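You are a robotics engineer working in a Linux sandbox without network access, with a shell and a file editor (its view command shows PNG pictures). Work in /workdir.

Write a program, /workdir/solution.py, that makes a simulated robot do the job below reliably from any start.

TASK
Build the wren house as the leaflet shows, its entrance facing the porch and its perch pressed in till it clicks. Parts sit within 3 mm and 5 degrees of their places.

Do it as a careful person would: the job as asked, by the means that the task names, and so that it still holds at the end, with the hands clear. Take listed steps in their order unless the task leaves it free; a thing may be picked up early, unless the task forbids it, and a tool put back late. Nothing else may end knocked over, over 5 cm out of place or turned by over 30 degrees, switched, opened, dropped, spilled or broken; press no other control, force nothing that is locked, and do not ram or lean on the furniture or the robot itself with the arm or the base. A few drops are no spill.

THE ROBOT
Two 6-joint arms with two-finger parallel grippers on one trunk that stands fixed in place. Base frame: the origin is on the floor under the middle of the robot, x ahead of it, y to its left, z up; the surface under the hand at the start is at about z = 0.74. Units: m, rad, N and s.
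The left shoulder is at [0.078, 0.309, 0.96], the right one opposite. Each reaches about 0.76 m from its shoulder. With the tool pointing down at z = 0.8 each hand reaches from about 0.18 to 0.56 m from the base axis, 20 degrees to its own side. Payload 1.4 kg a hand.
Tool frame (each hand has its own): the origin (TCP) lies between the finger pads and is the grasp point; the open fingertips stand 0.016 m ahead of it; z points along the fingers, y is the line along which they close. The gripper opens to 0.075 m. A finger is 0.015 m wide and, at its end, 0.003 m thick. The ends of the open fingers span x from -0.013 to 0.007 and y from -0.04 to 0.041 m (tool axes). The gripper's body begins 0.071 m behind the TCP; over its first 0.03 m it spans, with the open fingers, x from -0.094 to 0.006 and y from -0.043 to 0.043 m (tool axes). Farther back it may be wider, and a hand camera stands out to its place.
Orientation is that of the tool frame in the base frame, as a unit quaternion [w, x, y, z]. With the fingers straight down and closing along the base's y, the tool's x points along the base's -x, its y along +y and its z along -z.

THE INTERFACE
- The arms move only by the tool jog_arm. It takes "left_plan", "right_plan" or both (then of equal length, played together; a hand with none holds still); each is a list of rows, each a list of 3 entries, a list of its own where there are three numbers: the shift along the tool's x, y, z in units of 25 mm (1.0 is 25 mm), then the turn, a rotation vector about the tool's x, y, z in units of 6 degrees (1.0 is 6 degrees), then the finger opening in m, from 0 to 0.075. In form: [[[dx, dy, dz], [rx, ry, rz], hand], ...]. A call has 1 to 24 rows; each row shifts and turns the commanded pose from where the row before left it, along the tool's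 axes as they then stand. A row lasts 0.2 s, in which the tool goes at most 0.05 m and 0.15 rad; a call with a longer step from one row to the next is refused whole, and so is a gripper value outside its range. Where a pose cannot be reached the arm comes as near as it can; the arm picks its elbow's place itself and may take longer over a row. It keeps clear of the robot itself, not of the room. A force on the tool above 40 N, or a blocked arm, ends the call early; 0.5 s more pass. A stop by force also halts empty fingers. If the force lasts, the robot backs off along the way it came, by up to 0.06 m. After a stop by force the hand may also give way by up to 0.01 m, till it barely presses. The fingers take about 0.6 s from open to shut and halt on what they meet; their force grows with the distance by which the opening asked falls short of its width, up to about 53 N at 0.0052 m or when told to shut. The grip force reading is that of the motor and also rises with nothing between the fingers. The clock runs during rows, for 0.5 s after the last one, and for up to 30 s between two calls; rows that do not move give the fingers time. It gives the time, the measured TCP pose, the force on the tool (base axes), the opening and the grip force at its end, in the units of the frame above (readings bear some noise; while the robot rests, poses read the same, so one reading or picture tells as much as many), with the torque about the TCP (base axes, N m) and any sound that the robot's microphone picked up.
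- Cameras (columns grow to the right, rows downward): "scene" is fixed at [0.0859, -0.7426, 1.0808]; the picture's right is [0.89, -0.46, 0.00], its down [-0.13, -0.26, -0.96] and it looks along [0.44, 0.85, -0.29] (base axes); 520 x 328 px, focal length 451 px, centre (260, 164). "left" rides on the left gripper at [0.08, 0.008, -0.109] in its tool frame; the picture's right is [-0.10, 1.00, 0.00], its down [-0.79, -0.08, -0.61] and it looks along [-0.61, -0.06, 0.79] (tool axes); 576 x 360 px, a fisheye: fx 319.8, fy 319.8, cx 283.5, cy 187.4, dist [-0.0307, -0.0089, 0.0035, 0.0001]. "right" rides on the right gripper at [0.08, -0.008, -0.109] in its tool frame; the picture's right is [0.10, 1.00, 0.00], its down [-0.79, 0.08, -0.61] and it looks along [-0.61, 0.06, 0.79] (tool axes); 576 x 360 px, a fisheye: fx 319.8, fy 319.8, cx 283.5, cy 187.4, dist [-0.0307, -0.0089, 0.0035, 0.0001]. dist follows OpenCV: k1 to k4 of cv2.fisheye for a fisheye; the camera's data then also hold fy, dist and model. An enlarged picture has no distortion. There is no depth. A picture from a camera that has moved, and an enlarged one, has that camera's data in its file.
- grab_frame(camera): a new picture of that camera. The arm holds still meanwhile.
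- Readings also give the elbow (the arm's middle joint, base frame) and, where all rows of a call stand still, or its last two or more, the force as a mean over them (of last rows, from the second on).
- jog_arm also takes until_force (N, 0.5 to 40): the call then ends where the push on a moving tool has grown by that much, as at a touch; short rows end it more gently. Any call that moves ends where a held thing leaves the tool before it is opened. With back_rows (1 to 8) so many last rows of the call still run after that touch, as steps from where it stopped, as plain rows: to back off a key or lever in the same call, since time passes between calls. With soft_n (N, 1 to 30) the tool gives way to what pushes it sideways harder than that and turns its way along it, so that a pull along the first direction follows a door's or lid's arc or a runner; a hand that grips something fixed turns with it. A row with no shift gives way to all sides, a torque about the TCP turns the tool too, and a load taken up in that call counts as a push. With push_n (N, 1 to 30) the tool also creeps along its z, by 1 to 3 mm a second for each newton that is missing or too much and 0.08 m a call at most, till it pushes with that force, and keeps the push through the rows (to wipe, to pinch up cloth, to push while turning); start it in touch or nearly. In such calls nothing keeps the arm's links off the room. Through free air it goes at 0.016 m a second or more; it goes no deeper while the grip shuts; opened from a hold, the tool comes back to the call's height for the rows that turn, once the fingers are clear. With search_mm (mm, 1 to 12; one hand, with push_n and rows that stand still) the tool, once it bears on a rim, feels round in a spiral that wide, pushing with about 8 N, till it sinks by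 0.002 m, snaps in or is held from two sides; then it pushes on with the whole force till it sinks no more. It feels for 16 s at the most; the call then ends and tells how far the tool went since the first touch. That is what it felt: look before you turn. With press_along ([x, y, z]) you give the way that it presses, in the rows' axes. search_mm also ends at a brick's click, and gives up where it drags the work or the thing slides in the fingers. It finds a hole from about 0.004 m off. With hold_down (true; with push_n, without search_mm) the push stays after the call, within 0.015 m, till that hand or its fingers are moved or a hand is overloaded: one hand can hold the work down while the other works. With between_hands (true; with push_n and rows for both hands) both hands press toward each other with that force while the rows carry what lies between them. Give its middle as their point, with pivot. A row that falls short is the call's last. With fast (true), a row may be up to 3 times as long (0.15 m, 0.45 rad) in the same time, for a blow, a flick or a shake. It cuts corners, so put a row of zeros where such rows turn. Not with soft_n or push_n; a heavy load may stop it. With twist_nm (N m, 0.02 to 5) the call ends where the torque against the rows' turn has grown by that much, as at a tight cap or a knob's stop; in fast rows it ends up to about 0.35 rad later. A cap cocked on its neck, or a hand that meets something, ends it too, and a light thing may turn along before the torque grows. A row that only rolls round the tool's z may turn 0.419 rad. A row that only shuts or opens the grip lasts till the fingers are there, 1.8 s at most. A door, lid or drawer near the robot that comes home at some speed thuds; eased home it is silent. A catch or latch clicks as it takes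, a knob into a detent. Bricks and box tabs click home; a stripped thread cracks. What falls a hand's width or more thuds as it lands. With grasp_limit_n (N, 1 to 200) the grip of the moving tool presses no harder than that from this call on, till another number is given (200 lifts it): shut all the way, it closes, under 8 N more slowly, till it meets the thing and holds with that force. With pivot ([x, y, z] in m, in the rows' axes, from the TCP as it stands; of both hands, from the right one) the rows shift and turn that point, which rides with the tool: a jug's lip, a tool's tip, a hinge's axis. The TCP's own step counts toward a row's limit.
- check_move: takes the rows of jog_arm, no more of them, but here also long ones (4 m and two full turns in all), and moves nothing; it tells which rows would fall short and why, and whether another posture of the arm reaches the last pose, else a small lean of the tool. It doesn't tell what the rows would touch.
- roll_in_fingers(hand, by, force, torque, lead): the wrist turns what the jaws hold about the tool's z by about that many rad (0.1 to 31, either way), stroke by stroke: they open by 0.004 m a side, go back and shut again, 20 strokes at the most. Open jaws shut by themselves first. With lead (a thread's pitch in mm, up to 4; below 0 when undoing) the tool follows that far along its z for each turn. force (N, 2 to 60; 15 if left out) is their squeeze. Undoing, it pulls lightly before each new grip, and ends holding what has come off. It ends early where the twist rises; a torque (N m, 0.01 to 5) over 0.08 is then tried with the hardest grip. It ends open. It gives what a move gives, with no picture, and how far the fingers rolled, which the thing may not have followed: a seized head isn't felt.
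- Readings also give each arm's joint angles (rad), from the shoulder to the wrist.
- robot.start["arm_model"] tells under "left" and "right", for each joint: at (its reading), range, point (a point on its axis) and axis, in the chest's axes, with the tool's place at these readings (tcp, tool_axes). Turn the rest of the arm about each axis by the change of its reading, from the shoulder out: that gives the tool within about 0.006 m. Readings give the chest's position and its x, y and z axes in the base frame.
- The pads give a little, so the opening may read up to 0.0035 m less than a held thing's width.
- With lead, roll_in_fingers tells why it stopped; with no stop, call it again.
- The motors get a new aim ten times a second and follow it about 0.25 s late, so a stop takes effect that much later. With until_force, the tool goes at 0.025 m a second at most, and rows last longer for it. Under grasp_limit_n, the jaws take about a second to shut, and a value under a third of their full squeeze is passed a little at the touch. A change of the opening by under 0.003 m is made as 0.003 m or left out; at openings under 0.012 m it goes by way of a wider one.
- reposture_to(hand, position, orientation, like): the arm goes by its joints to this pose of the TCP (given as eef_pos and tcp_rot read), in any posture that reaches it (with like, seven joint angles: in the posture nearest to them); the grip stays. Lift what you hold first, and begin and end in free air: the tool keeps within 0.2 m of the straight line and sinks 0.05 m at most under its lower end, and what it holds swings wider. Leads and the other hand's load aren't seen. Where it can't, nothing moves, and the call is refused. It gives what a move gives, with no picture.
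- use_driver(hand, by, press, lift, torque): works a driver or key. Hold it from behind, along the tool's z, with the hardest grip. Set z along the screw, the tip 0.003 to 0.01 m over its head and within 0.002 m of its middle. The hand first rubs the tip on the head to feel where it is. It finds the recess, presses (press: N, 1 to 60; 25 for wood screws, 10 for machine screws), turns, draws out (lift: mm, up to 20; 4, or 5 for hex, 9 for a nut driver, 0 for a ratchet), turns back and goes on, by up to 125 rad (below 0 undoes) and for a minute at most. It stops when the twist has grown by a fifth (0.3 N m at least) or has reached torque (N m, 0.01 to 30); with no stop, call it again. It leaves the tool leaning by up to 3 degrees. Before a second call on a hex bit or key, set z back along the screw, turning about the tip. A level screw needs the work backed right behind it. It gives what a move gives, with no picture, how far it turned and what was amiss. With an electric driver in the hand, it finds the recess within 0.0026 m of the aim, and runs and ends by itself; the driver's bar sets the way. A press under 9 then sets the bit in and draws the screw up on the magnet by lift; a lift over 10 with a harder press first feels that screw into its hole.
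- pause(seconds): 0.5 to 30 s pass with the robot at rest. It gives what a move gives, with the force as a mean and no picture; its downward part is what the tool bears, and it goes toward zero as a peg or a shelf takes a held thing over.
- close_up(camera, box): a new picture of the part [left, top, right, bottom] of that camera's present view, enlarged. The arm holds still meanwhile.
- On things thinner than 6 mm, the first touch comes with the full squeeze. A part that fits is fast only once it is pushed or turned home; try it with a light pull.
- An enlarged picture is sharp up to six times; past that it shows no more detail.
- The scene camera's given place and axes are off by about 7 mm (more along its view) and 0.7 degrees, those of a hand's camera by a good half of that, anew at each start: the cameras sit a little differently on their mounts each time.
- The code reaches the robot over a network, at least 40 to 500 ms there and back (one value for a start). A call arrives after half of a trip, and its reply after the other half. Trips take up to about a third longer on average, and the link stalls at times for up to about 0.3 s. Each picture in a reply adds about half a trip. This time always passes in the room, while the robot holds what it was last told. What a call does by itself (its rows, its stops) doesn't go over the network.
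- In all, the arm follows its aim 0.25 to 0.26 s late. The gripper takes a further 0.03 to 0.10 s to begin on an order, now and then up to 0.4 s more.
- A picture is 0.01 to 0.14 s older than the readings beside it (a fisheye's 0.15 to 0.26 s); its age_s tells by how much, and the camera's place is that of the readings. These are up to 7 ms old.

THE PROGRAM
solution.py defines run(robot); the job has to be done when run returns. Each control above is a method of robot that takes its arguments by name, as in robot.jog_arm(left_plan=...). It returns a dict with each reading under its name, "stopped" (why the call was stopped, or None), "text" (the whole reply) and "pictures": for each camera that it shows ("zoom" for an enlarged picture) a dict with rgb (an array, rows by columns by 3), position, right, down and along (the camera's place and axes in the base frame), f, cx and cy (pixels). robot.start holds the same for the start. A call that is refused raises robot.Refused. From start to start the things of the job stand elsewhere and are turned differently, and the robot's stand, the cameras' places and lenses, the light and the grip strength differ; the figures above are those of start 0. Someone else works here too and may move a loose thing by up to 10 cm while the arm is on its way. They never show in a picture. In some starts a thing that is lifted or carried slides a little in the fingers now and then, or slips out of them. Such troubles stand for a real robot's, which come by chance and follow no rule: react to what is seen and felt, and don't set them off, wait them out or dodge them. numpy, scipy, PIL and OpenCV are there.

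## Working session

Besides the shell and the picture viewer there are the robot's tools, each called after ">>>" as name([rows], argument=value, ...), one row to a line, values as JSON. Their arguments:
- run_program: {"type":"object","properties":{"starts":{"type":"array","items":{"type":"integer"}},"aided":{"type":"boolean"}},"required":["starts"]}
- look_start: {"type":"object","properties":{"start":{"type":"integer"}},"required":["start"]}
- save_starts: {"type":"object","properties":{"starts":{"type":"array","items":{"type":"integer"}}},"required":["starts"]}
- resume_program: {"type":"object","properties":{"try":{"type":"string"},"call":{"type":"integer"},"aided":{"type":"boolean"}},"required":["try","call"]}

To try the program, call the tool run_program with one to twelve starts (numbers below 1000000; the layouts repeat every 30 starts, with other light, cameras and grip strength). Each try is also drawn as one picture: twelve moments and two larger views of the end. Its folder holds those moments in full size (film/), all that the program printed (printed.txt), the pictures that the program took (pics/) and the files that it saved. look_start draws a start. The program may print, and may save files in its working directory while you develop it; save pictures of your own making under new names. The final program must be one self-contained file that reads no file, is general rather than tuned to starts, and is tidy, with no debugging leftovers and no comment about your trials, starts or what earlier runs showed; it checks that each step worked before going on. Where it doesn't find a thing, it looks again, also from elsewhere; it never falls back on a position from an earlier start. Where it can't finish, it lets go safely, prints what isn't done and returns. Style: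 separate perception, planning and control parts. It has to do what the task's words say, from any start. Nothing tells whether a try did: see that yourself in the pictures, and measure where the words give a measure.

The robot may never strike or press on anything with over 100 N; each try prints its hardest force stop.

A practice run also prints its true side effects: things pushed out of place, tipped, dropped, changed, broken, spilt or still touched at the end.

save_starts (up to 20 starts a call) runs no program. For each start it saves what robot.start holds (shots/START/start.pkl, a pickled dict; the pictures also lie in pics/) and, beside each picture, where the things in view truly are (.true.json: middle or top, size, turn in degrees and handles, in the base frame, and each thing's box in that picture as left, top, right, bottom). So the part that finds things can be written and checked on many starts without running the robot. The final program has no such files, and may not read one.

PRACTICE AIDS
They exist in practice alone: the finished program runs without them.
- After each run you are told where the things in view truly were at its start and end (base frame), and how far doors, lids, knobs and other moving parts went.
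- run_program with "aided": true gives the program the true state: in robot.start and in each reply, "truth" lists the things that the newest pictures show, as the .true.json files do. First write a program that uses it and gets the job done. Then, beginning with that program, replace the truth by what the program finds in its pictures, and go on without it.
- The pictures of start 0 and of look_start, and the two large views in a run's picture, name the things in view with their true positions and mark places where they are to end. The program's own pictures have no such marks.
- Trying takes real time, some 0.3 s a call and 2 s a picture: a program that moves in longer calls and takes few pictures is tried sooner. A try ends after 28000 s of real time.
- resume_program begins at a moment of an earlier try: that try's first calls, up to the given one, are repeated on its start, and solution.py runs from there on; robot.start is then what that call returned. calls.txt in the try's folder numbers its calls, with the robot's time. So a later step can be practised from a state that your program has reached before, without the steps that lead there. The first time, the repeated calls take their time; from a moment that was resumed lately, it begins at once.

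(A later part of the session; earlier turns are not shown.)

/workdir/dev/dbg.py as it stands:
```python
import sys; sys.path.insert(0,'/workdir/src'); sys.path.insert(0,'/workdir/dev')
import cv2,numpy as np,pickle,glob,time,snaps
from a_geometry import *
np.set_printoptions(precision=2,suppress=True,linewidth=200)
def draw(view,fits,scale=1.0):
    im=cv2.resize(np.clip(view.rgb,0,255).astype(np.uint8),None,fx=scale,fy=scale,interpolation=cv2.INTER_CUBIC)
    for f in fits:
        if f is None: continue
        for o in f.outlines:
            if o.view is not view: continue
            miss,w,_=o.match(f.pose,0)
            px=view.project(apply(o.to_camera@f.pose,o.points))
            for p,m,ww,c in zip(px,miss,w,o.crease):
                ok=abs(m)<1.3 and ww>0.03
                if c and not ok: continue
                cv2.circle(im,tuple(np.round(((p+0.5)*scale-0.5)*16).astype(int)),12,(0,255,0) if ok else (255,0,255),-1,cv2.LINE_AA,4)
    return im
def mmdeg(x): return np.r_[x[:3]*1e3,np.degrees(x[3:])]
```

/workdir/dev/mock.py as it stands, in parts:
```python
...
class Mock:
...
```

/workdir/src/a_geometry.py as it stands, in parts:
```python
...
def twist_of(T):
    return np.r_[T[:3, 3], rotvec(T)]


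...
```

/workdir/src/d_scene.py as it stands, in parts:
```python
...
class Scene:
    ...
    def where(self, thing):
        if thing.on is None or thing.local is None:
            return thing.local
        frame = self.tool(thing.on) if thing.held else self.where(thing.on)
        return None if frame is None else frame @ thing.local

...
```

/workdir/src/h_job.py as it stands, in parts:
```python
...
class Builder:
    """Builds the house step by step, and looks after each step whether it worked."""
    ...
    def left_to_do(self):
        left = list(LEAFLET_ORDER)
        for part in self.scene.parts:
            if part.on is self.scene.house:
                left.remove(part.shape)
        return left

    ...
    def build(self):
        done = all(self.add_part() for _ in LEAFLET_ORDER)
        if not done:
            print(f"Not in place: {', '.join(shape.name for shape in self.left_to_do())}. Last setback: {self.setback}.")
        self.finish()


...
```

```bash
cd /workdir/src; cat b_parts.py; cat ../dev/mock.py; cat ../dev/hooks.py
```

```text
from a_geometry import *

# ======================================================================================================================
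# Models of the kit and of the hand, drawn in mm
# ======================================================================================================================

COLOURS = ["orange", "red", "cream", "teal", "wood", "grey"]
SHARP, SMOOTH, RIM = 0, 1, 2


def rect(x0, x1, y0, y1):
    return [(x0, y0), (x1, y0), (x1, y1), (x0, y1)]


class Shape:
    """A thing as convex solids, which hide and collide, and as points along its edges, which are seen."""

    def __init__(self, name, colour):
        self.name, self.main_colour = name, colour
        self.solids, self.corners, self._rows = [], [], []

    def solid(self, points):
        points = np.asarray(points, float) * MM
        self.solids.append(np.unique(np.round(ConvexHull(points).equations, 6), axis=0))
        self.corners.append(points)

    def box(self, x0, x1, y0, y1, z0, z1):
        self.solid([(x, y, z) for x, y in rect(x0, x1, y0, y1) for z in (z0, z1)])
        return self

    def edge(self, a, b, n1, n2, colour=None, kind=SHARP, spacing=3.0):
        """The edge from a to b between the faces with the normals n1 and n2."""
        a, b = np.asarray(a, float), np.asarray(b, float)
        length = np.linalg.norm(b - a)
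        count = max(1, round(length / spacing))
        for s in (np.arange(count) + 0.5) / count:
            self._rows.append(np.r_[(a + s * (b - a)) * MM, (b - a) / length, n1, n2, kind,
                                    COLOURS.index(colour or self.main_colour)])

    def prism(self, outline, lo, hi, axes, colour=None, skip=(), spacing=3.0):
        """outline runs anticlockwise in axes[0:2] and is drawn out along axes[2]. Faces in skip get no edges."""
        order = ["xyz".index(c) for c in axes]

        def at(u, v, w):
            p = np.zeros(3)
            p[order] = u, v, w
            return p

        self.solid([at(u, v, w) for u, v in outline for w in (lo, hi)])
        sides = list(zip(outline, outline[1:] + outline[:1]))
        normals = [unit(at(b[1] - a[1], a[0] - b[0], 0)) for a, b in sides]
        for i, (a, b) in enumerate(sides):
            following = (i + 1) % len(sides)
            for name, w, sign in (("lo", lo, -1), ("hi", hi, 1)):
                if i not in skip and name not in skip:
                    self.edge(at(*a, w), at(*b, w), normals[i], at(0, 0, sign), colour, spacing=spacing)
            if i not in skip and following not in skip:
                self.edge(at(*b, lo), at(*b, hi), normals[i], normals[following], colour, spacing=0.4 * spacing)
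        return self

    def rod(self, start, axis, profile, colour=None, spacing=1.5, sides=16):
        """A convex body of revolution; profile lists (distance along the axis, radius)."""
        axis = unit(axis)
        u = unit(np.cross(axis, [0, 1, 0] if abs(axis[1]) < 0.7 else [1, 0, 0]))
        v = np.cross(axis, u)

        def radial(k):
            return np.cos(2 * np.pi * k / sides) * u + np.sin(2 * np.pi * k / sides) * v

        def at(i, k):
            return np.asarray(start, float) + profile[i][0] * axis + profile[i][1] * radial(k)

        def face(i, k):
            if i < 0 or i >= len(profile) - 1:
                return -axis if i < 0 else axis
            (s0, r0), (s1, r1) = profile[i], profile[i + 1]
            return unit((s1 - s0) * radial(k + 0.5) + (r0 - r1) * axis)

        self.solid([at(i, k) for i in range(len(profile)) for k in range(0, sides, 2)])
        for k in range(sides):
            for i in range(len(profile)):
                self.edge(at(i, k), at(i, k + 1), face(i - 1, k), face(i, k), colour, SMOOTH, spacing)
                if i + 1 < len(profile):
                    self.edge(at(i, k), at(i + 1, k), face(i, k - 1), face(i, k), colour, SMOOTH, spacing)
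        return self

    def opening(self, loop, normal, spacing=2.0):
        """The rim of a slot in the face with this normal."""
        loop = np.asarray(loop, float)
        for a, b in zip(loop, np.roll(loop, -1, axis=0)):
            wall = unit(np.cross(normal, b - a))
            self.edge(a, b, normal, wall * np.sign(wall @ (loop.mean(0) - a)), None, RIM, spacing)

    def hole(self, centre, normal, radius, sides=16):
        u = unit(np.cross(normal, [1, 0, 0]))
        a = 2 * np.pi * np.arange(sides)[:, None] / sides
        ring = np.cos(a) * u + np.sin(a) * np.cross(normal, u)
        self.opening(centre + radius / np.cos(np.pi / sides) * ring, normal, 3.0)

    def done(self):
        rows = np.array(self._rows).reshape(-1, 14)
        self.points, self.along, self.n1, self.n2 = (rows[:, i:i + 3] for i in (0, 3, 6, 9))
        self.kind, self.colour = rows[:, 12].astype(int), rows[:, 13].astype(int)
        every = np.vstack(self.corners)
        self.lo, self.hi = every.min(0), every.max(0)
        self.middle = (self.lo + self.hi) / 2
        self.radius = np.linalg.norm(every - self.middle, axis=1).max()
        self.skin = self.points[np.unique(np.round(self.points / (9 * MM)), axis=0, return_index=True)[1]]
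        return self


SLOPE = 35.0
SLOPE_PEG = np.array([36.0, 95 + 19 * np.tan(np.radians(SLOPE))])
RIDGE = 95 + 43 * np.tan(np.radians(SLOPE))
TAB = 14.0
PERCH_HEIGHT = 36.0


def floor_shape():
    """The origin is on top, amid the four slots; the porch lies toward -y."""
    shape = Shape("floor", "orange").prism(rect(-75, 75, -100, 70), -18, 0, "xyz")
    for side in (-50, 50):
        shape.opening([(x, side + y, 0) for x, y in rect(-28.5, 28.5, -5.5, 5.5)], (0, 0, 1))
        shape.opening([(side + x, y, 0) for x, y in rect(-5.5, 5.5, -20.5, 20.5)], (0, 0, 1))
    return shape.done()


def add_tab(shape, half):
    shape.prism([(1.5 - half, -TAB), (half - 1.5, -TAB), (half, 1.5 - TAB), (half, 0), (-half, 0), (-half, 1.5 - TAB)],
                -5, 5, "xzy", "wood", skip=(3,))


def gable_shape(entrance):
    """The origin is amid the lower edge; the entrance's ring faces -y."""
    shape = Shape("entrance gable" if entrance else "plain gable", "red")
    shape.prism([(-55, 0), (55, 0), (55, 95), (12, RIDGE), (-12, RIDGE), (-55, 95)], -5, 5, "xzy")
    add_tab(shape, 28)
    shape.rod((0, 0, RIDGE), (0, 0, 1), [(0, 3), (13, 3), (14, 2)], "wood")
    for side in (-1, 1):
        normal = (side * np.sin(np.radians(SLOPE)), 0, np.cos(np.radians(SLOPE)))
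        shape.rod((side * SLOPE_PEG[0], 0, SLOPE_PEG[1]), normal, [(0, 3), (11, 3), (12, 2)], "wood")
    if entrance:
        shape.hole(np.array([0, -5, PERCH_HEIGHT]), (0, -1, 0), 3.7)
        shape.solid([(21 * np.cos(a), y, 75 + 21 * np.sin(a)) for a in np.arange(8) * np.pi / 4 for y in (-7, -5)])
    return shape.done()


def wall_shape():
    shape = Shape("wall", "cream").prism(rect(-44, 44, 0, 91), -5, 5, "xzy")
    add_tab(shape, 20)
    return shape.done()


def panel_shape():
    """The origin is amid the underside; +x runs up the roof."""
    shape = Shape("roof panel", "teal").prism(rect(-39, 39, -76, 76), 0, 8, "xyz")
    shape.prism(rect(-39, 21, -7, 7), 8, 20, "xyz", skip=("lo",), spacing=2)
    for y in (-50, 50):
        shape.hole(np.array([11, y, 8]), (0, 0, 1), 3.8)
    return shape.done()


def beam_shape():
    shape = Shape("ridge beam", "orange").prism(rect(-23, 23, -80, 80), 10, 18, "xyz")
    shape.prism(rect(-9.5, 9.5, -79.5, 79.5), 0, 10, "xyz", skip=("hi",))
    for y in (-50, 50):
        shape.hole(np.array([0, y, 18]), (0, 0, 1), 3.85)
    return shape.done()


def perch_shape():
    """The origin is at the shoulder; the thin tip points along +x."""
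    shape = Shape("perch", "wood").rod((0, 0, 0), (1, 0, 0), [(-36, 4.8), (-35.5, 5.6), (-34.3, 6), (0, 6)], spacing=1.0)
    return shape.rod((0, 0, 0), (1, 0, 0), [(0, 3.6), (7.5, 3.6), (9, 2.4)], spacing=0.7).done()


def tray_shape():
    """The origin is on top, amid the mat, whose edges are the ones looked for."""
    shape, corners = Shape("tray", "grey").box(-125, 125, -150, 150, -9, 0), [(x, y, 0) for x, y in rect(-120, 120, -145, 145)]
    for a, b in zip(corners, corners[1:] + corners[:1]):
        shape.edge(a, b, (0, 0, 1), unit(np.add(a, b) - (0, 0, 9999)), spacing=6)
    return shape.done()


# A finger, from its tip to its root: z, the x of its back edge, and its thickness. Its front edge is at x = 6.
FINGER = np.array([(16, -5, 2.5), (12, -8.5, 3.1), (-8, -26.5, 6.6), (-14, -32, 7.9), (-25, -42, 12.3),
                   (-38, -61, 17.5), (-52, -82, 24.5), (-62, -95, 24.5)])


@lru_cache(maxsize=None)
def hand_shape(gap):
    """The hand, in the tool's frame, with the edges that its own camera sees."""
    shape = Shape("hand", "grey").box(-94, 8, -50, 50, -101, -60)
    for side in (-1, 1):
        def at(x, thickness, z):
            return x, side * (gap / MM / 2 + thickness), z

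        shape.solid([at(x, t, z) for z, back, thick in FINGER for x in (back, 6) for t in (0, thick)])
        shape.edge(at(6, 2.92, 13), at(5.97, 6.64, -8), (1, 0, 0), (0, side, 3), spacing=1)
        shape.edge(at(6.46, 7.88, -14), at(6.85, 17.49, -38), (1, 0, 0), (0, side, 3), spacing=1)
        shape.edge(at(6, 0.7, 15.7), at(6, 1.9, 15.7), (1, 0, 0), (0, 0, 1), spacing=0.15)
    return shape.done()


FLOOR, PLAIN, ENTRANCE, WALL = floor_shape(), gable_shape(False), gable_shape(True), wall_shape()
PANEL, BEAM, PERCH = panel_shape(), beam_shape(), perch_shape()
BOARDS = (PLAIN, ENTRANCE, WALL)
BLOCK = Shape("perch block", "wood").prism(rect(-20, 20, -20, 20), 0, 14, "xyz", spacing=2).done()
TRAY = tray_shape()
BORDER = Shape("tray's border", "wood").box(-127, 127, 143, 152, -9, 0).box(-127, 127, -152, -143, -9, 0)
BORDER.box(118, 127, -152, 152, -9, 0).box(-127, -118, -152, 152, -9, 0).done()
RACK = Shape("rack", "wood").prism(rect(-60, 60, -130, 130), -16, 0, "xyz", spacing=8).box(-100, 100, -150, 150, -25, -16).done()
LEAFLET = Shape("leaflet", "grey").prism([(0, 0), (3, 0), (155, 264), (152, 265)], -210, 210, "yzx", spacing=10).done()
WRIST = Shape("wrist", "grey").box(-86, -2, -42, 42, -260, -101).box(-2, 108, -27, 27, -138, -92).done()
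FOREARM = Shape("forearm", "grey").box(-280, 40, -42, 42, -42, 42).done()
STAND = Shape("stand", "grey").box(-80, 170, -500, 500, 827, 900).box(-70, 15, -45, 45, 890, 1600).done()

BENCH, TRAY_TOP = 740.0, 749.0
FURNITURE = [(STAND, SAME), (Shape("bench", "grey").box(100, 1200, -1000, 1000, 600, BENCH).done(), SAME)]

# Where the boards stand in the rack, the perch's block on the tray, and the perch in its block
RACK_SLOTS = [(WALL, shift(0, -105)), (WALL, shift(0, -35)), (ENTRANCE, shift(0, 40)), (PLAIN, shift(0, 110))]
BLOCK_SPOT, IN_BLOCK = shift(80, -105), shift(z=14) @ turn("y", 90)

# How things lie on a level surface at z = 0; the first is the usual one
RESTS = {FLOOR: [shift(z=18)], PANEL: [SAME], BEAM: [SAME], PERCH: [shift(z=6)],
         RACK: [shift(z=25)], TRAY: [shift(z=9)], LEAFLET: [SAME]}
RESTS.update({board: [shift(z=TAB), shift(z=5) @ turn("x", 90), shift(z=5) @ turn("x", -90)] for board in BOARDS})

# Where the parts go, in the floor's frame
PLACES = {
    PLAIN: [shift(0, 50, 0)],
    WALL: [shift(x, 0, 0) @ turn("z", 90) for x in (-50, 50)],
    ENTRANCE: [shift(0, -50, 0)],
    PANEL: [turn("z", a) @ shift(-SLOPE_PEG[0], 0, SLOPE_PEG[1]) @ turn("y", -SLOPE) @ shift(-11) for a in (0, 180)],
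    BEAM: [shift(0, 0, RIDGE)],
    PERCH: [shift(0, -55, PERCH_HEIGHT) @ turn("z", 90)],
}
LEAFLET_ORDER = [PLAIN, WALL, WALL, ENTRANCE, PANEL, PANEL, BEAM, PERCH]

# The turns after which a part looks and fits as before
HALF_TURN = np.array([SAME, turn("z", 180)])
LIKE_TURNS = {FLOOR: SAME[None], PLAIN: HALF_TURN, ENTRANCE: SAME[None], WALL: HALF_TURN, PANEL: SAME[None],
              BEAM: HALF_TURN, PERCH: np.array([turn("x", a) for a in range(0, 360, 15)])}

# The way in which a part goes into its place, in its own frame; how many mm of it are guided; the points that lead
WAYS = {PLAIN: ((0, 0, -1), TAB, [(-28, 0, -TAB), (28, 0, -TAB)]), WALL: ((0, 0, -1), TAB, [(-20, 0, -TAB), (20, 0, -TAB)]),
        PANEL: ((0, 0, -1), 12.0, [(11, -50, 0), (11, 50, 0)]), BEAM: ((0, 0, -1), 14.0, [(0, -50, 0), (0, 50, 0)]),
        PERCH: ((1, 0, 0), 9.0, [(9, 0, 0)])}
WAYS[ENTRANCE] = WAYS[PLAIN]

# Boards that go in close beside others come down this much nearer to the porch
ASIDE = {WALL: shift(y=-9), ENTRANCE: shift(y=-9)}


def drawn_out(shape, mm):
    """The pose of a part that is drawn so many mm out of its place, in the frame of that place."""
    return shift(*-mm * np.array(WAYS[shape][0]))
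"""Kinematic stand-in for the robot, to shake out slips in the program's logic (no vision, no contact)."""
from dbg import *
import h_job; from h_job import *
import study,t_plan
class Mock:
    class Refused(Exception): pass
    def __init__(s,lay):
        s.start=pickle.load(open(f'/workdir/shots/{lay}/start.pkl','rb')); s.T={h:read_pose(s.start,h) for h in HANDS}; s.gap={h:0.075 for h in HANDS}; s.t=0; s.calls=0; s.pics=0
        s.X={h:inv(s.T[h])@camera_of(s.start['pictures'][h]) for h in HANDS}; s.width=0.01; s.nudges=0
    def jog_arm(s,left_plan=None,right_plan=None,**k):
        for h,p in zip(HANDS,(left_plan,right_plan)):
            for d,w,g in p or []:
                assert len(p)<=24 and np.linalg.norm(d)<=2 and np.linalg.norm(w)*np.radians(6)<=0.15 and 0<=g<=0.075,(d,w,g)
                s.T[h]=s.T[h]@twist(np.r_[np.array(d)*0.025,np.array(w)*np.radians(6)]); s.gap[h]=g if g else (s.width if s.who==h else 0)
        s.t+=0.2*len(left_plan or right_plan)+0.8; s.calls+=1; s.nudges+=bool(left_plan and right_plan)
        r=dict(text='snap' if s.nudges==3 else '',stopped=None,time=s.t)
        for h in HANDS:
            x,y,z,w=Rotation.from_matrix(s.T[h][:3,:3]).as_quat(); r.update({h+'_tcp_rot':[w,x,y,z],h+'_eef_pos':s.T[h][:3,3].tolist(),h+'_finger_gap':s.gap[h],h+'_force':[0,0,0]})
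        return r
    def grab_frame(s,camera):
        C=s.T[camera]@s.X[camera]; p=dict(s.start['pictures'][camera],right=C[:3,0],down=C[:3,1],along=C[:3,2],position=C[:3,3]); s.pics+=1
        return dict(pictures={camera:p,'zoom':p})
    def close_up(s,camera,box): return s.grab_frame(camera)
def stock(self,views):
    for a,b in zip(self.things,t_plan.scene_of(LAY).things): a.missing=False; self.covariance[a.rows,a.rows]=1e-6; a.local=b.local
Scene.take_stock=stock; Scene.find_fingers=lambda s,v:True; Scene.sight=lambda s,*a,**k:True
depth=Fitting.depth
Fitting.depth=lambda s: 5 if s.part.shape is PERCH else depth(s)
def attempt(self,action,*a):
    try: action(*a)
    except Setback as e: self.setback=e; print('  !!',e); return False
    return True
Builder.attempt=attempt
take=Builder.take
def take2(self,thing,grip): self.control.robot.width=grip.width; self.control.robot.who=grip.hand; return take(self,thing,grip)
Builder.take=take2
for LAY in [int(a) for a in sys.argv[1:]]:
    m=Mock(LAY); t0=time.time(); b=Builder(m); b.build(); print(LAY,'left',[s.name for s in b.left_to_do()],'sim %.0f calls %d pics %d cpu %.0f'%(m.t,m.calls,m.pics,time.time()-t0),flush=True)
"""Development hooks: log calls, draw fits."""
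import sys,time,pickle,traceback,cv2,numpy as np,os
def wrap(G):
    run0=G['run']; np.set_printoptions(precision=1,suppress=True,linewidth=220)
    def run(robot):
        out=sys.stdout; log=open('log.txt','w',buffering=1); sys.stdout=log; os.makedirs('v',exist_ok=True)
        S={'n':0,'b':None,'calls':0}; MM=1e-3
        def md(x): return np.r_[x[:3]*1e3,np.degrees(x[3:])]
        def nm(a):
            if isinstance(a,G['Thing']): return a.shape.name
            if isinstance(a,G['Shape']): return a.name
            if isinstance(a,str): return a
            if isinstance(a,G['Grip']): return 'grip%s'%md(G['twist_of'](a.tool))
            return ''
        def trace(cls,name):
            f=getattr(cls,name,None)
            if f is None: return
            def g(self,*a,**k):
                S['b']=self; print('%6.1f #%d %s %s'%(self.control.reply['time'],S['calls'],name.upper(),' '.join(nm(x) for x in a)))
                if name in('fetch','deliver','lay_floor','find') and G.get('STOP_AT') and G['STOP_AT'](name,a): raise KeyboardInterrupt
                return f(self,*a,**k)
            setattr(cls,name,g)
        for n,f in list(vars(G['Builder']).items()):
            if callable(f) and n in('survey','find','take','release','lay_down','lay_floor','fetch','deliver','insert','press','check','watch','withdraw','finish'): trace(G['Builder'],n)
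        depth=G['Fitting'].depth
        def _depth(self):
            d=depth(self); print('   => depth %.1f of %.0f offsets'%(d,self.guided),(self.offsets()*1e3).ravel()); return d
        G['Fitting'].depth=_depth
        attach=G['Scene'].attach
        def _attach(self,part,place):
            print('   => placed',part.shape.name,min((md(G['twist_of'](G['inv'](self.where(self.house)@place@l)@self.where(part))) for l in G['LIKE_TURNS'][part.shape]),key=lambda x:abs(x).sum())); attach(self,part,place)
        G['Scene'].attach=_attach
        note=G['Control']._note
        def _note(self,r,steps):
            q0=dict(self.scene.q); note(self,r,steps); S['calls']+=1
            extra=[l for l in r['text'].split('\n') if not l.startswith(('left_','right_','time','chest','left joints','right joints'))]
            for h in G['HANDS']:
                if h in S.get('hands',()):
                    T=self.scene.tool(h); e=md(G['twist_of'](G['inv'](self.scene.tool(h,S['goal'][h]))@T))
                    print('       %s p%s lag%s F%s gap %.1f %s'%(h[0],T[:3,3]*1e3,e,np.array(r.get(h+'_mean force',r[h+'_force'])),self.scene.gap[h]*1e3,S.get('opt') or ''),(r['stopped'] or '')[:70],' / '.join(e for e in extra if not e.startswith('stopped')))
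        G['Control']._note=_note
        jog=G['Control'].jog
        def _jog(self,commands,**k):
            S['hands']=list(commands); S['opt']='U' if k else ''
            if len(commands)>1: S['goal']={h:self.scene.q[h] for h in commands}
            return jog(self,commands,**k)
        G['Control'].jog=_jog
        play=G['Control']._play
        def _play(self,hand,path,**k):
            S['goal']={hand:np.array(path[-1])}
            return play(self,hand,path,**k)
        G['Control']._play=_play
        weigh=G['Scene']._accept
        def _accept(self,hand,thing,fit):
            S['odd']=-1 if thing.missing else self._weigh(hand,thing,fit)[1]; return weigh(self,hand,thing,fit)
        G['Scene']._accept=_accept
        look=G['Control'].look
        def _look(self,hand,box=None):
            v=look(self,hand,box); v.cast=self.casts[hand]; v.gap=self.scene.gap[hand]; S['n']+=1; S['calls']+=1; v.n=S['n']; v.im=np.clip(v.rgb,0,255).astype(np.uint8).copy(); cv2.imwrite('v/%03d.jpg'%v.n,v.im[...,::-1]); return v
        G['Control'].look=_look
        def draw(f):
            for o in f.outlines:
                v=o.view; miss,w,_=o.match(f.pose,0); px=v.project(G['apply'](o.to_camera@f.pose,o.points))
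                for p,m,ww,c in zip(px,miss,w,o.crease):
                    ok=abs(m)<1.3 and ww>0.03
                    if ok or not c: cv2.circle(v.im,tuple(np.round(np.clip(p,-9e3,9e3)*16).astype(int).tolist()),12,(0,255,0) if ok else (255,0,255),-1,cv2.LINE_AA,4)
                cv2.imwrite('v/%03d.jpg'%v.n,v.im[...,::-1])
        fit0=G['Scene']._fit
        def _fit(self,*a,**k):
            f=fit0(self,*a,**k); S.setdefault('fits',[]).append(f); return f
        G['Scene']._fit=_fit
        def seen(name):
            f0=getattr(G['Scene'],name)
            def g(self,views,thing,*a,**k):
                root=self.root(thing); S['fits']=[]; h=views[0].hand; miss=root.missing
                if name=='sight' and miss: return None
                before=None if root.local is None else G['inv'](self.tool(h,views[0].q))@self.where(root)
                if os.path.exists('/workdir/dev/KEEP') and S['n']>10:
                    pickle.dump(dict(name=name,views=[{k:getattr(v,k) for k in('n','hand','q','cast','gap')} for v in views],state=dump(self),thing=self.things.index(thing)),open('v/%03d_%s_%d.pkl'%(views[0].n,name,self.things.index(thing)),'wb'))
                f=f0(self,views,thing,*a,**k); best=f or max(S['fits'],key=lambda f:f.merit,default=None)
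                d='' if f is None or before is None else md(G['twist_of'](G['inv'](before)@G['inv'](self.tool(h,views[0].q))@self.where(root)))
                if best is not None and (f or name=='sight'): draw(best)
                if best is not None and (best.count>25 or f): print('         v%03d%s %s %s %s %.2f/%d'%(f.outlines[0].view.n if f else views[0].n,(f.outlines[0].view if f else views[0]).hand[0],name,root.shape.name,'ok' if f else 'FAIL',best.share,best.count),d,'s%.0f'%S.get('odd',0) if f else '')
                return f
            setattr(G['Scene'],name,g)
        def dump(sc):
            return dict(errors=sc.errors,cov=sc.covariance,q=sc.q,gap=sc.gap,mounts=sc.mounts,things=[(t.on if not isinstance(t.on,G['Thing']) else sc.things.index(t.on),t.local,t.missing) for t in sc.things])
        for n in('sight','search','search_wide'): seen(n)
        ff=G['Scene'].find_fingers
        def find_fingers(self,v):
            m=self.mounts[v.hand]; r=ff(self,v); print('         v%03d fingers'%v.n,r,md(G['twist_of'](G['inv'](m)@self.mounts[v.hand]))); return r
        G['Scene'].find_fingers=find_fingers
        def say(*a,**k):
            print('!!',*a,**k); print(*a,file=out,**k)
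        G['print']=say
        def attempt(self,action,*a):
            try: action(*a)
            except G['Setback'] as e: self.setback=e; say(e); return False
            return True
        G['Builder'].attempt=attempt
        pickle.dump(robot.start,open('start.pkl','wb'))
        t0=time.process_time()
        try: run0(robot)
        except KeyboardInterrupt: pass
        except Exception: traceback.print_exc(file=log); print(traceback.format_exc()[-300:],file=out)
        if S['b']:
            sc=S['b'].scene; pickle.dump(dump(sc),open('end.pkl','wb'))
            print('errors',{h:np.degrees(sc.errors[h][:12]) for h in sc.errors},'cpu',time.process_time()-t0)
        sys.stdout=out
    return run
```

```bash
cd /workdir/dev; cat > mock2.py <<'E'
import sys
args=sys.argv[1:]; sys.argv=sys.argv[:1]
exec(open('mock.py').read())
def trace(name):
    f=getattr(Builder,name)
    def g(self,*a,**k):
        d=[]
        for x in a:
            if isinstance(x,Thing): d.append(x.shape.name+str((self.scene.where(x)[:3,3]*1e3).round()))
            if isinstance(x,Grip): d.append(x.hand+str(np.r_[twist_of(x.tool)[:3]*1e3,np.degrees(twist_of(x.tool)[3:])].round()))
        print('   ',name,*d); return f(self,*a,**k)
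    setattr(Builder,name,g)
for n in ('take','lay_down','deliver','release'): trace(n)
for LAY in [int(a) for a in args]:
    m=Mock(LAY); t0=time.time(); b=Builder(m); b.build(); print(LAY,'left',[s.name for s in b.left_to_do()],'sim %.0f calls %d pics %d cpu %.0f'%(m.t,m.calls,m.pics,time.time()-t0),flush=True)
E
python mock2.py 9 | tail -40; python mock2.py 27 | tail -24; cat ../src/e_reach.py
```

```text
    lay_down perch[ 354. -407.  777.]
    release perch[ 353. -408.  753.]
    take perch[ 353. -408.  753.] right[ -14.   -0.   13. -125.  125.    5.]
    deliver perch[ 353. -409.  778.]
    lay_down perch[ 353. -409.  778.]
    release perch[ 354. -406.  753.]
    take perch[ 354. -406.  753.] right[ -14.   -0.   13. -125.  125.    5.]
    deliver perch[ 354. -407.  778.]
    lay_down perch[ 354. -407.  778.]
    release perch[ 354. -408.  753.]
    take perch[ 354. -408.  753.] right[ -14.   -0.   13. -125.  125.    5.]
    deliver perch[ 354. -409.  778.]
    lay_down perch[ 354. -409.  778.]
    release perch[ 354. -405.  753.]
    take perch[ 354. -405.  753.] right[ -14.   -0.   13. -125.  125.    5.]
    deliver perch[ 354. -407.  778.]
    lay_down perch[ 354. -407.  778.]
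    release perch[ 354. -408.  753.]
    take perch[ 354. -408.  753.] right[ -14.   -0.   13. -125.  125.    5.]
    deliver perch[ 354. -409.  778.]
    lay_down perch[ 354. -409.  778.]
    release perch[ 354. -405.  753.]
    take perch[ 354. -405.  753.] right[ -14.   -0.   13. -125.  125.    5.]
    deliver perch[ 354. -406.  778.]
    lay_down perch[ 354. -406.  778.]
    release perch[ 354. -408.  753.]
    take perch[ 354. -408.  753.] right[ -14.   -0.   13. -125.  125.    5.]
    deliver perch[ 354. -409.  778.]
    lay_down perch[ 354. -409.  778.]
    release perch[ 354. -405.  753.]
    take perch[ 354. -405.  753.] right[ -14.   -0.   13. -125.  125.    5.]
    deliver perch[ 354. -406.  778.]
    lay_down perch[ 354. -406.  778.]
    release perch[ 354. -408.  753.]
    take perch[ 354. -408.  753.] right[ -14.   -0.   13. -125.  125.    5.]
    deliver perch[ 354. -409.  778.]
    lay_down perch[ 354. -409.  778.]
    release perch[ 354. -405.  753.]
Not in place: perch. Last setback: None.
9 left ['perch'] sim 622 calls 385 pics 122 cpu 25
    deliver ridge beam[ 353. -315.  779.]
    release ridge beam[384.  36. 883.]
    take perch[ 396. -372.  755.] right[ -7.   0.  12.   0. 180.   0.]
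    deliver perch[ 396. -373.  792.]
    lay_down perch[ 396. -373.  792.]
    release perch[ 354. -133.  744.]
    take perch[ 354. -133.  744.] right[-33.   0.  13.   0. 160.   0.]
    deliver perch[ 354. -132.  765.]
    lay_down perch[ 354. -132.  765.]
    release perch[ 355. -136.  744.]
  !! no grip on the perch leads to its place
    take perch[ 364. -261.  755.] right[-17.   0.  12.   0. 180.   0.]
    deliver perch[ 364. -261.  781.]
    lay_down perch[ 364. -261.  781.]
    release perch[ 355. -136.  744.]
  !! no grip on the perch leads to its place
    take perch[ 581. -102.  746.] right[-21.   0.  13.   0. 160.   0.]
    deliver perch[ 580. -101.  767.]
    lay_down perch[ 580. -101.  767.]
    release perch[388. -99. 745.]
    take perch[388. -99. 745.] left[-22.   3.  12. 161.   5.  37.]
    deliver perch[388. -99. 770.]
    release perch[438.  62. 799.]
27 left [] sim 553 calls 309 pics 118 cpu 28
from b_parts import *

# ======================================================================================================================
# Planning: what an arm can reach and what it would touch
# ======================================================================================================================


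class Kinematics:
    """One arm (a yaw, three pitches, a swing and a roll) in closed form, for arrays of poses or of angles."""

    JOINTS = [0, 1, 3, 4, 5, 6]
    SQUARE = np.array([0, 0, np.pi / 2, np.pi / 2, np.pi / 2, 0])
    WORKING = np.array([0, 0.7, 1.3, 1.0, np.pi / 2, 0])
    SOFTNESS = np.radians([0.3, 0.33, 0.38, 5.6, 5.6, 5.6])  # per N m

    def __init__(self, start, hand):
        model = start["arm_model"][hand]
        at, points, axes = (np.array(model[key])[self.JOINTS] for key in ("at", "point", "axis"))
        self.lo, self.hi = np.array(model["range"])[self.JOINTS].T
        T = pose(None, start["chest position"])
        for i, change in enumerate(self.SQUARE - at):
            R = rot(unit(axes[i]) * change)
            T, points[i], axes[i] = T @ pose(R, points[i] - R @ points[i]), apply(T, points[i]), T[:3, :3] @ axes[i]
        self.sign = np.sign([axes[0, 2], 1, 1, 1, -axes[4, 0], -axes[5, 2]])
        self.base = np.array([points[0, 0], points[0, 1], points[1, 2]])
        self.offset = points[1, 0] - points[0, 0]
        self.upper = points[2, 2] - points[1, 2]
        self.fore = (points[3] - points[2]) * [1, 0, 1]
        self.drop = points[3, 2] - points[4, 2]
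        self.tcp = DOWN[:3, :3] @ (apply(T, model["tcp"]) - [points[5, 0], points[5, 1], points[4, 2]]) * [1, 0, 1]

    def links(self, q):
        """The tool's pose; the places of the shoulder, the elbow and the two wrist joints; the links' axes."""
        a = (np.asarray(q) - self.SQUARE) * self.sign
        yaw = spin(2, a[..., 0])
        axes = [yaw @ spin(1, a[..., 1:k].sum(-1)) for k in (2, 3, 4)]
        points = [self.base + self.offset * yaw[..., 0]]
        for R, link in zip(axes, ([0, 0, self.upper], self.fore, [0, 0, -self.drop])):
            points.append(points[-1] + R @ np.asarray(link, float))
        T = np.zeros(a.shape[:-1] + (4, 4))
        T[..., :3, :3] = axes[2] @ spin(0, -a[..., 4]) @ spin(2, -a[..., 5]) @ DOWN[:3, :3]
        T[..., :3, 3], T[..., 3, 3] = points[-1] + T[..., :3, :3] @ self.tcp, 1
        return T, points, axes

    def forward(self, q):
        return self.links(q)[0]

    def inverse(self, T):
        """The joint angles, and how far the elbow is from straight: below 0 where the pose is out of reach."""
        wrist = T[..., :3, 3] - T[..., :3, :3] @ self.tcp - self.base
        yaw = np.arctan2(wrist[..., 1], wrist[..., 0])
        R = spin(2, -yaw) @ T[..., :3, :3] @ DOWN[:3, :3]
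        pitch = np.arctan2(R[..., 0, 2], R[..., 2, 2])
        swing = np.arcsin(np.clip(R[..., 1, 2], -1, 1))
        roll = -np.arctan2(R[..., 1, 0], R[..., 1, 1])
        r = np.hypot(wrist[..., 0], wrist[..., 1]) - self.offset + self.drop * np.sin(pitch)
        z = wrist[..., 2] + self.drop * np.cos(pitch)
        fore = np.linalg.norm(self.fore)
        bend = (r * r + z * z - self.upper ** 2 - fore ** 2) / (2 * self.upper * fore)
        elbow = np.arccos(np.clip(bend, -1, 1))
        shoulder = np.arctan2(r, z) - np.arctan2(fore * np.sin(elbow), self.upper + fore * np.cos(elbow))
        elbow = elbow - np.arctan2(self.fore[0], self.fore[2])
        q = np.stack([yaw, shoulder, elbow, pitch - shoulder - elbow, swing, roll], -1) * self.sign + self.SQUARE
        return q, 2 * (1 - bend)

    def margin(self, q):
        return np.minimum(q - self.lo, self.hi - q).min(-1)

    def sag(self, q):
        """The torques (N m) of the arm's own weight on its joints, roughly."""
        T, points, axes = self.links(q)
        weights = [(9.8, 1, (points[0] + points[1]) / 2), (10.8, 2, (points[1] + 2 * points[2]) / 3),
                   (3.9, 3, points[3]), (6.9, 4, T[..., :3, 3] + T[..., :3, :3] @ [-0.04, 0, -0.1])]
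        hinges = [axes[0][..., 1]] * 3 + [-axes[2][..., 0]]
        torques = np.zeros(np.shape(q))
        for joint, (hinge, point) in enumerate(zip(hinges, points), 1):
            for weight, last, centre in weights:
                if joint <= last:
                    lever = centre - point
                    torques[..., joint] += weight * (lever[..., 0] * hinge[..., 1] - lever[..., 1] * hinge[..., 0])
        return torques * self.sign

    def give(self, q, point, force):
        """The offsets of the joints' commands with which a point, given in the tool's frame, pushes with that force."""
        places = apply(self.forward(q + 1e-6 * np.eye(7, 6)), [point])[:, 0]
        return self.SOFTNESS * ((places[:6] - places[6]) @ force) / 1e-6

    def spheres(self, q):
        """Centres and radii of spheres round the links from the shoulder to the wrist."""
        _, (shoulder, elbow, knuckle, wrist), (_, fore, drop) = self.links(q)
        centres = [shoulder + (elbow - shoulder) * s for s in (0, 0.25, 0.5, 0.75, 1)]
        centres += [knuckle - fore[..., 0] * s for s in (0.24, 0.18, 0.12, 0.06, 0)]
        centres += [wrist + drop[..., 0] * s for s in (0, 0.065)]
        return np.stack(centres, -2), np.array([50] * 6 + [42] * 4 + [40, 48]) * MM


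def hand_spheres():
    """Spheres round the hand: centres with the fingers shut, radii with room to spare, and their finger's side."""
    rows = []
    for side in (-1, 1):
        for z in (16, 12, 6, -2, -12, -24, -36, -48, -61):
            back, thick = (np.interp(-z, -FINGER[:, 0], FINGER[:, k]) for k in (1, 2))
            spare = np.interp(-z, (-6, 60), (1.2, 4))
            for x in np.linspace(back, 6, 2 + int((6 - back) / (10 + 3 * spare))):
                rows += [(x, side * (spare - 1.2), z, spare, side), (x, side * thick, z, spare, side)]
    rows += [(x, y, -83, 17, 0) for x in (-86, -58, -30, -2) for y in (-38, 0, 38)]
    rows += [(-44, 0, -125, 38, 0), (0, 0, -112, 12, 0), (25, 0, -112, 12, 0), (50, 0, -112, 13, 0), (82, 0, -112, 25, 0)]
    rows = np.array(rows, float)
    return rows[:, :3] * MM, rows[:, 3] * MM, rows[:, 4]


HAND_CENTRES, HAND_RADII, HAND_SIDES = hand_spheres()


def hand_centres(tools, gaps):
    opened = np.multiply.outer(np.broadcast_to(gaps, len(tools)) / 2, np.outer(HAND_SIDES, (0, 1, 0)))
    return apply(tools, HAND_CENTRES + opened)


def clearance(centres, radii, bodies, cap=0.02):
    """For each row of spheres, its least distance to the bodies, a list of (shape, pose), up to cap."""
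    radii = np.broadcast_to(radii, centres.shape[1])
    least = np.full(len(centres), cap)
    lo, hi = (centres - radii[:, None]).min(1) - cap, (centres + radii[:, None]).max(1) + cap
    for shape, T in bodies:
        corners = apply(T, np.vstack(shape.corners))
        near = np.flatnonzero(((lo < corners.max(0)) & (hi > corners.min(0))).all(1))
        local = apply(inv(T), centres[near])
        outside = np.linalg.norm(local - np.clip(local, shape.lo, shape.hi), axis=2)
        row, column = np.nonzero(outside < radii + cap)
        if len(row):
            inside = np.min([(local[row, column] @ p[:, :3].T + p[:, 3]).max(1) for p in shape.solids], axis=0)
            distance = np.where(outside[row, column] > 0, np.maximum(inside, outside[row, column]), inside)
            np.minimum.at(least, near[row], distance - radii[column])
    return least


class Grips:
    """The ways to take a part: the tool's poses in its frame, the widths held, the openings before, and costs."""

    def __init__(self, shape, rows):
        tools, widths, openings, costs = (np.array(column) for column in zip(*rows))
        if len(LIKE_TURNS[shape]) == 1:
            tools = np.concatenate([tools, [self.flipped(T) for T in tools]])
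            widths, openings, costs = (np.tile(a, 2) for a in (widths, openings, costs))
        self.tools, self.widths, self.openings, self.costs = tools, widths * MM, openings * MM, costs
        if shape is not FLOOR:
            keep = clearance(hand_centres(tools, self.widths + 3 * MM), HAND_RADII, [(shape, SAME)]) > 0
            self.tools, self.widths, self.openings, self.costs = (
                a[keep] for a in (self.tools, self.widths, self.openings, self.costs))

    @staticmethod
    def flipped(T):
        """The same grip with the camera on the other side."""
        touch = apply(T, (0, 0, 0.011)) * [1, 1, 0]
        return pose(None, touch) @ turn("z", 180) @ pose(None, -touch) @ T


def pinch(x, y, tip, heading, tilt):
    """The tool from above, its pads at x, y and its lowest point at the height tip; tilt raises the camera's side."""
    T = turn("z", heading) @ DOWN @ turn("y", tilt)
    ends = apply(T, np.array([(6, 0, 16), (-5, 0, 16), (-8.5, 0, 12)]) * MM)
    return pose(T[:3, :3], np.array([x, y, tip]) * MM - np.r_[apply(T, (0, 0, 0.011))[:2], ends[:, 2].min()])


def grip_table():
    def lean(tilt):
        return 0.3 * (tilt / 40) ** 2

    def board(spots):
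        return [(pinch(x, 0, tip, 0, t), 10, 34, lean(t) + abs(x) / 60) for x, tip in spots for t in range(-60, 46, 15)]

    gable = board([(0, 99), (-24, 93), (24, 93), (-42, 72), (42, 72)])
    gable += [(pinch(0, 0, RIDGE + 1.6, 90, t), 6, 26, 1.2 + lean(t)) for t in (-35, -25, -15)]
    tilts = (-45, -35, -25, -12, 0, 12, 24, 34)
    panel = [(pinch(x, 0, 10.3, 0, t), 14, 34, lean(t) + abs(x) / 80) for x in (-22, -4, 8) for t in tilts]
    panel += [(pinch(-9, 0, 10.3, 90, t), 60, 75, 0.5 + lean(t)) for t in tilts[:-1]]
    beam = [(pinch(0, y, 9, 90, t), 46, 64, lean(t) + abs(y) / 80) for y in (-25, 0, 25) for t in tilts]
    perch = [(pinch(-17, 0, -4.4, 180, t), 12, 26, lean(t - 35)) for t in (26, 32, 37, 45, 52)]
    perch += [(pinch(x, 0, -4.4, heading, t), 12, opening, extra + lean(t)) for heading in (0, 180) for t in (-40, -20, 0)
              for x, opening, extra in ((-17, 26, 0.3), (-7, 20, 0.8), (-29, 20, 0.8))]
    perch += [(pinch(-13.5, 0, -4.4, heading, t), 45, 56, 1 + lean(t)) for heading in (90, -90) for t in (-35, -20, 0)]
    floor = [(pinch(x, y, -12, heading, t), width, width + 7.5, lean(2 * t) + extra)
             for x, y, heading, width, extra in ((-65.25, 0, 90, 19.5, 0), (65.25, 0, 90, 19.5, 0),
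                                                 (0, 62.75, 0, 14.5, 0), (0, -77.75, 0, 44.5, 0.1))
             for t in (-35, -20, 0)]
    table = {PLAIN: gable, ENTRANCE: gable, WALL: board([(0, 66), (-24, 66), (24, 66)]), PANEL: panel, BEAM: beam,
             PERCH: perch, FLOOR: floor}
    return {shape: Grips(shape, rows) for shape, rows in table.items()}


def finished_house(*but):
    """(shape, pose) of the floor and of all that goes on it but for these shapes, in the floor's frame."""
    return [(FLOOR, SAME)] + [(shape, place) for shape in PLACES if shape not in but for place in PLACES[shape]]


def backing_poses():
    """Tool poses, in the floor's frame, with the shut fingers just behind the plain gable, opposite the perch."""
    tools = np.array([shift(0, 57, PERCH_HEIGHT) @ turn("z", swing) @ turn("x", 90 + slant) @ turn("z", roll) @ shift(z=-16)
                      for swing in (-50, -25, 0, 25, 50) for slant in (20, 32, 44, 56) for roll in range(0, 360, 30)])
    back = shift(y=5) @ tools
    ground = [(FURNITURE[1][0], shift(-500, 0, -BENCH - 18))]
    return tools[clearance(hand_centres(back, 0.0), HAND_RADII, finished_house() + ground) > 0]


GRIPS, BACKINGS = grip_table(), backing_poses()
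```

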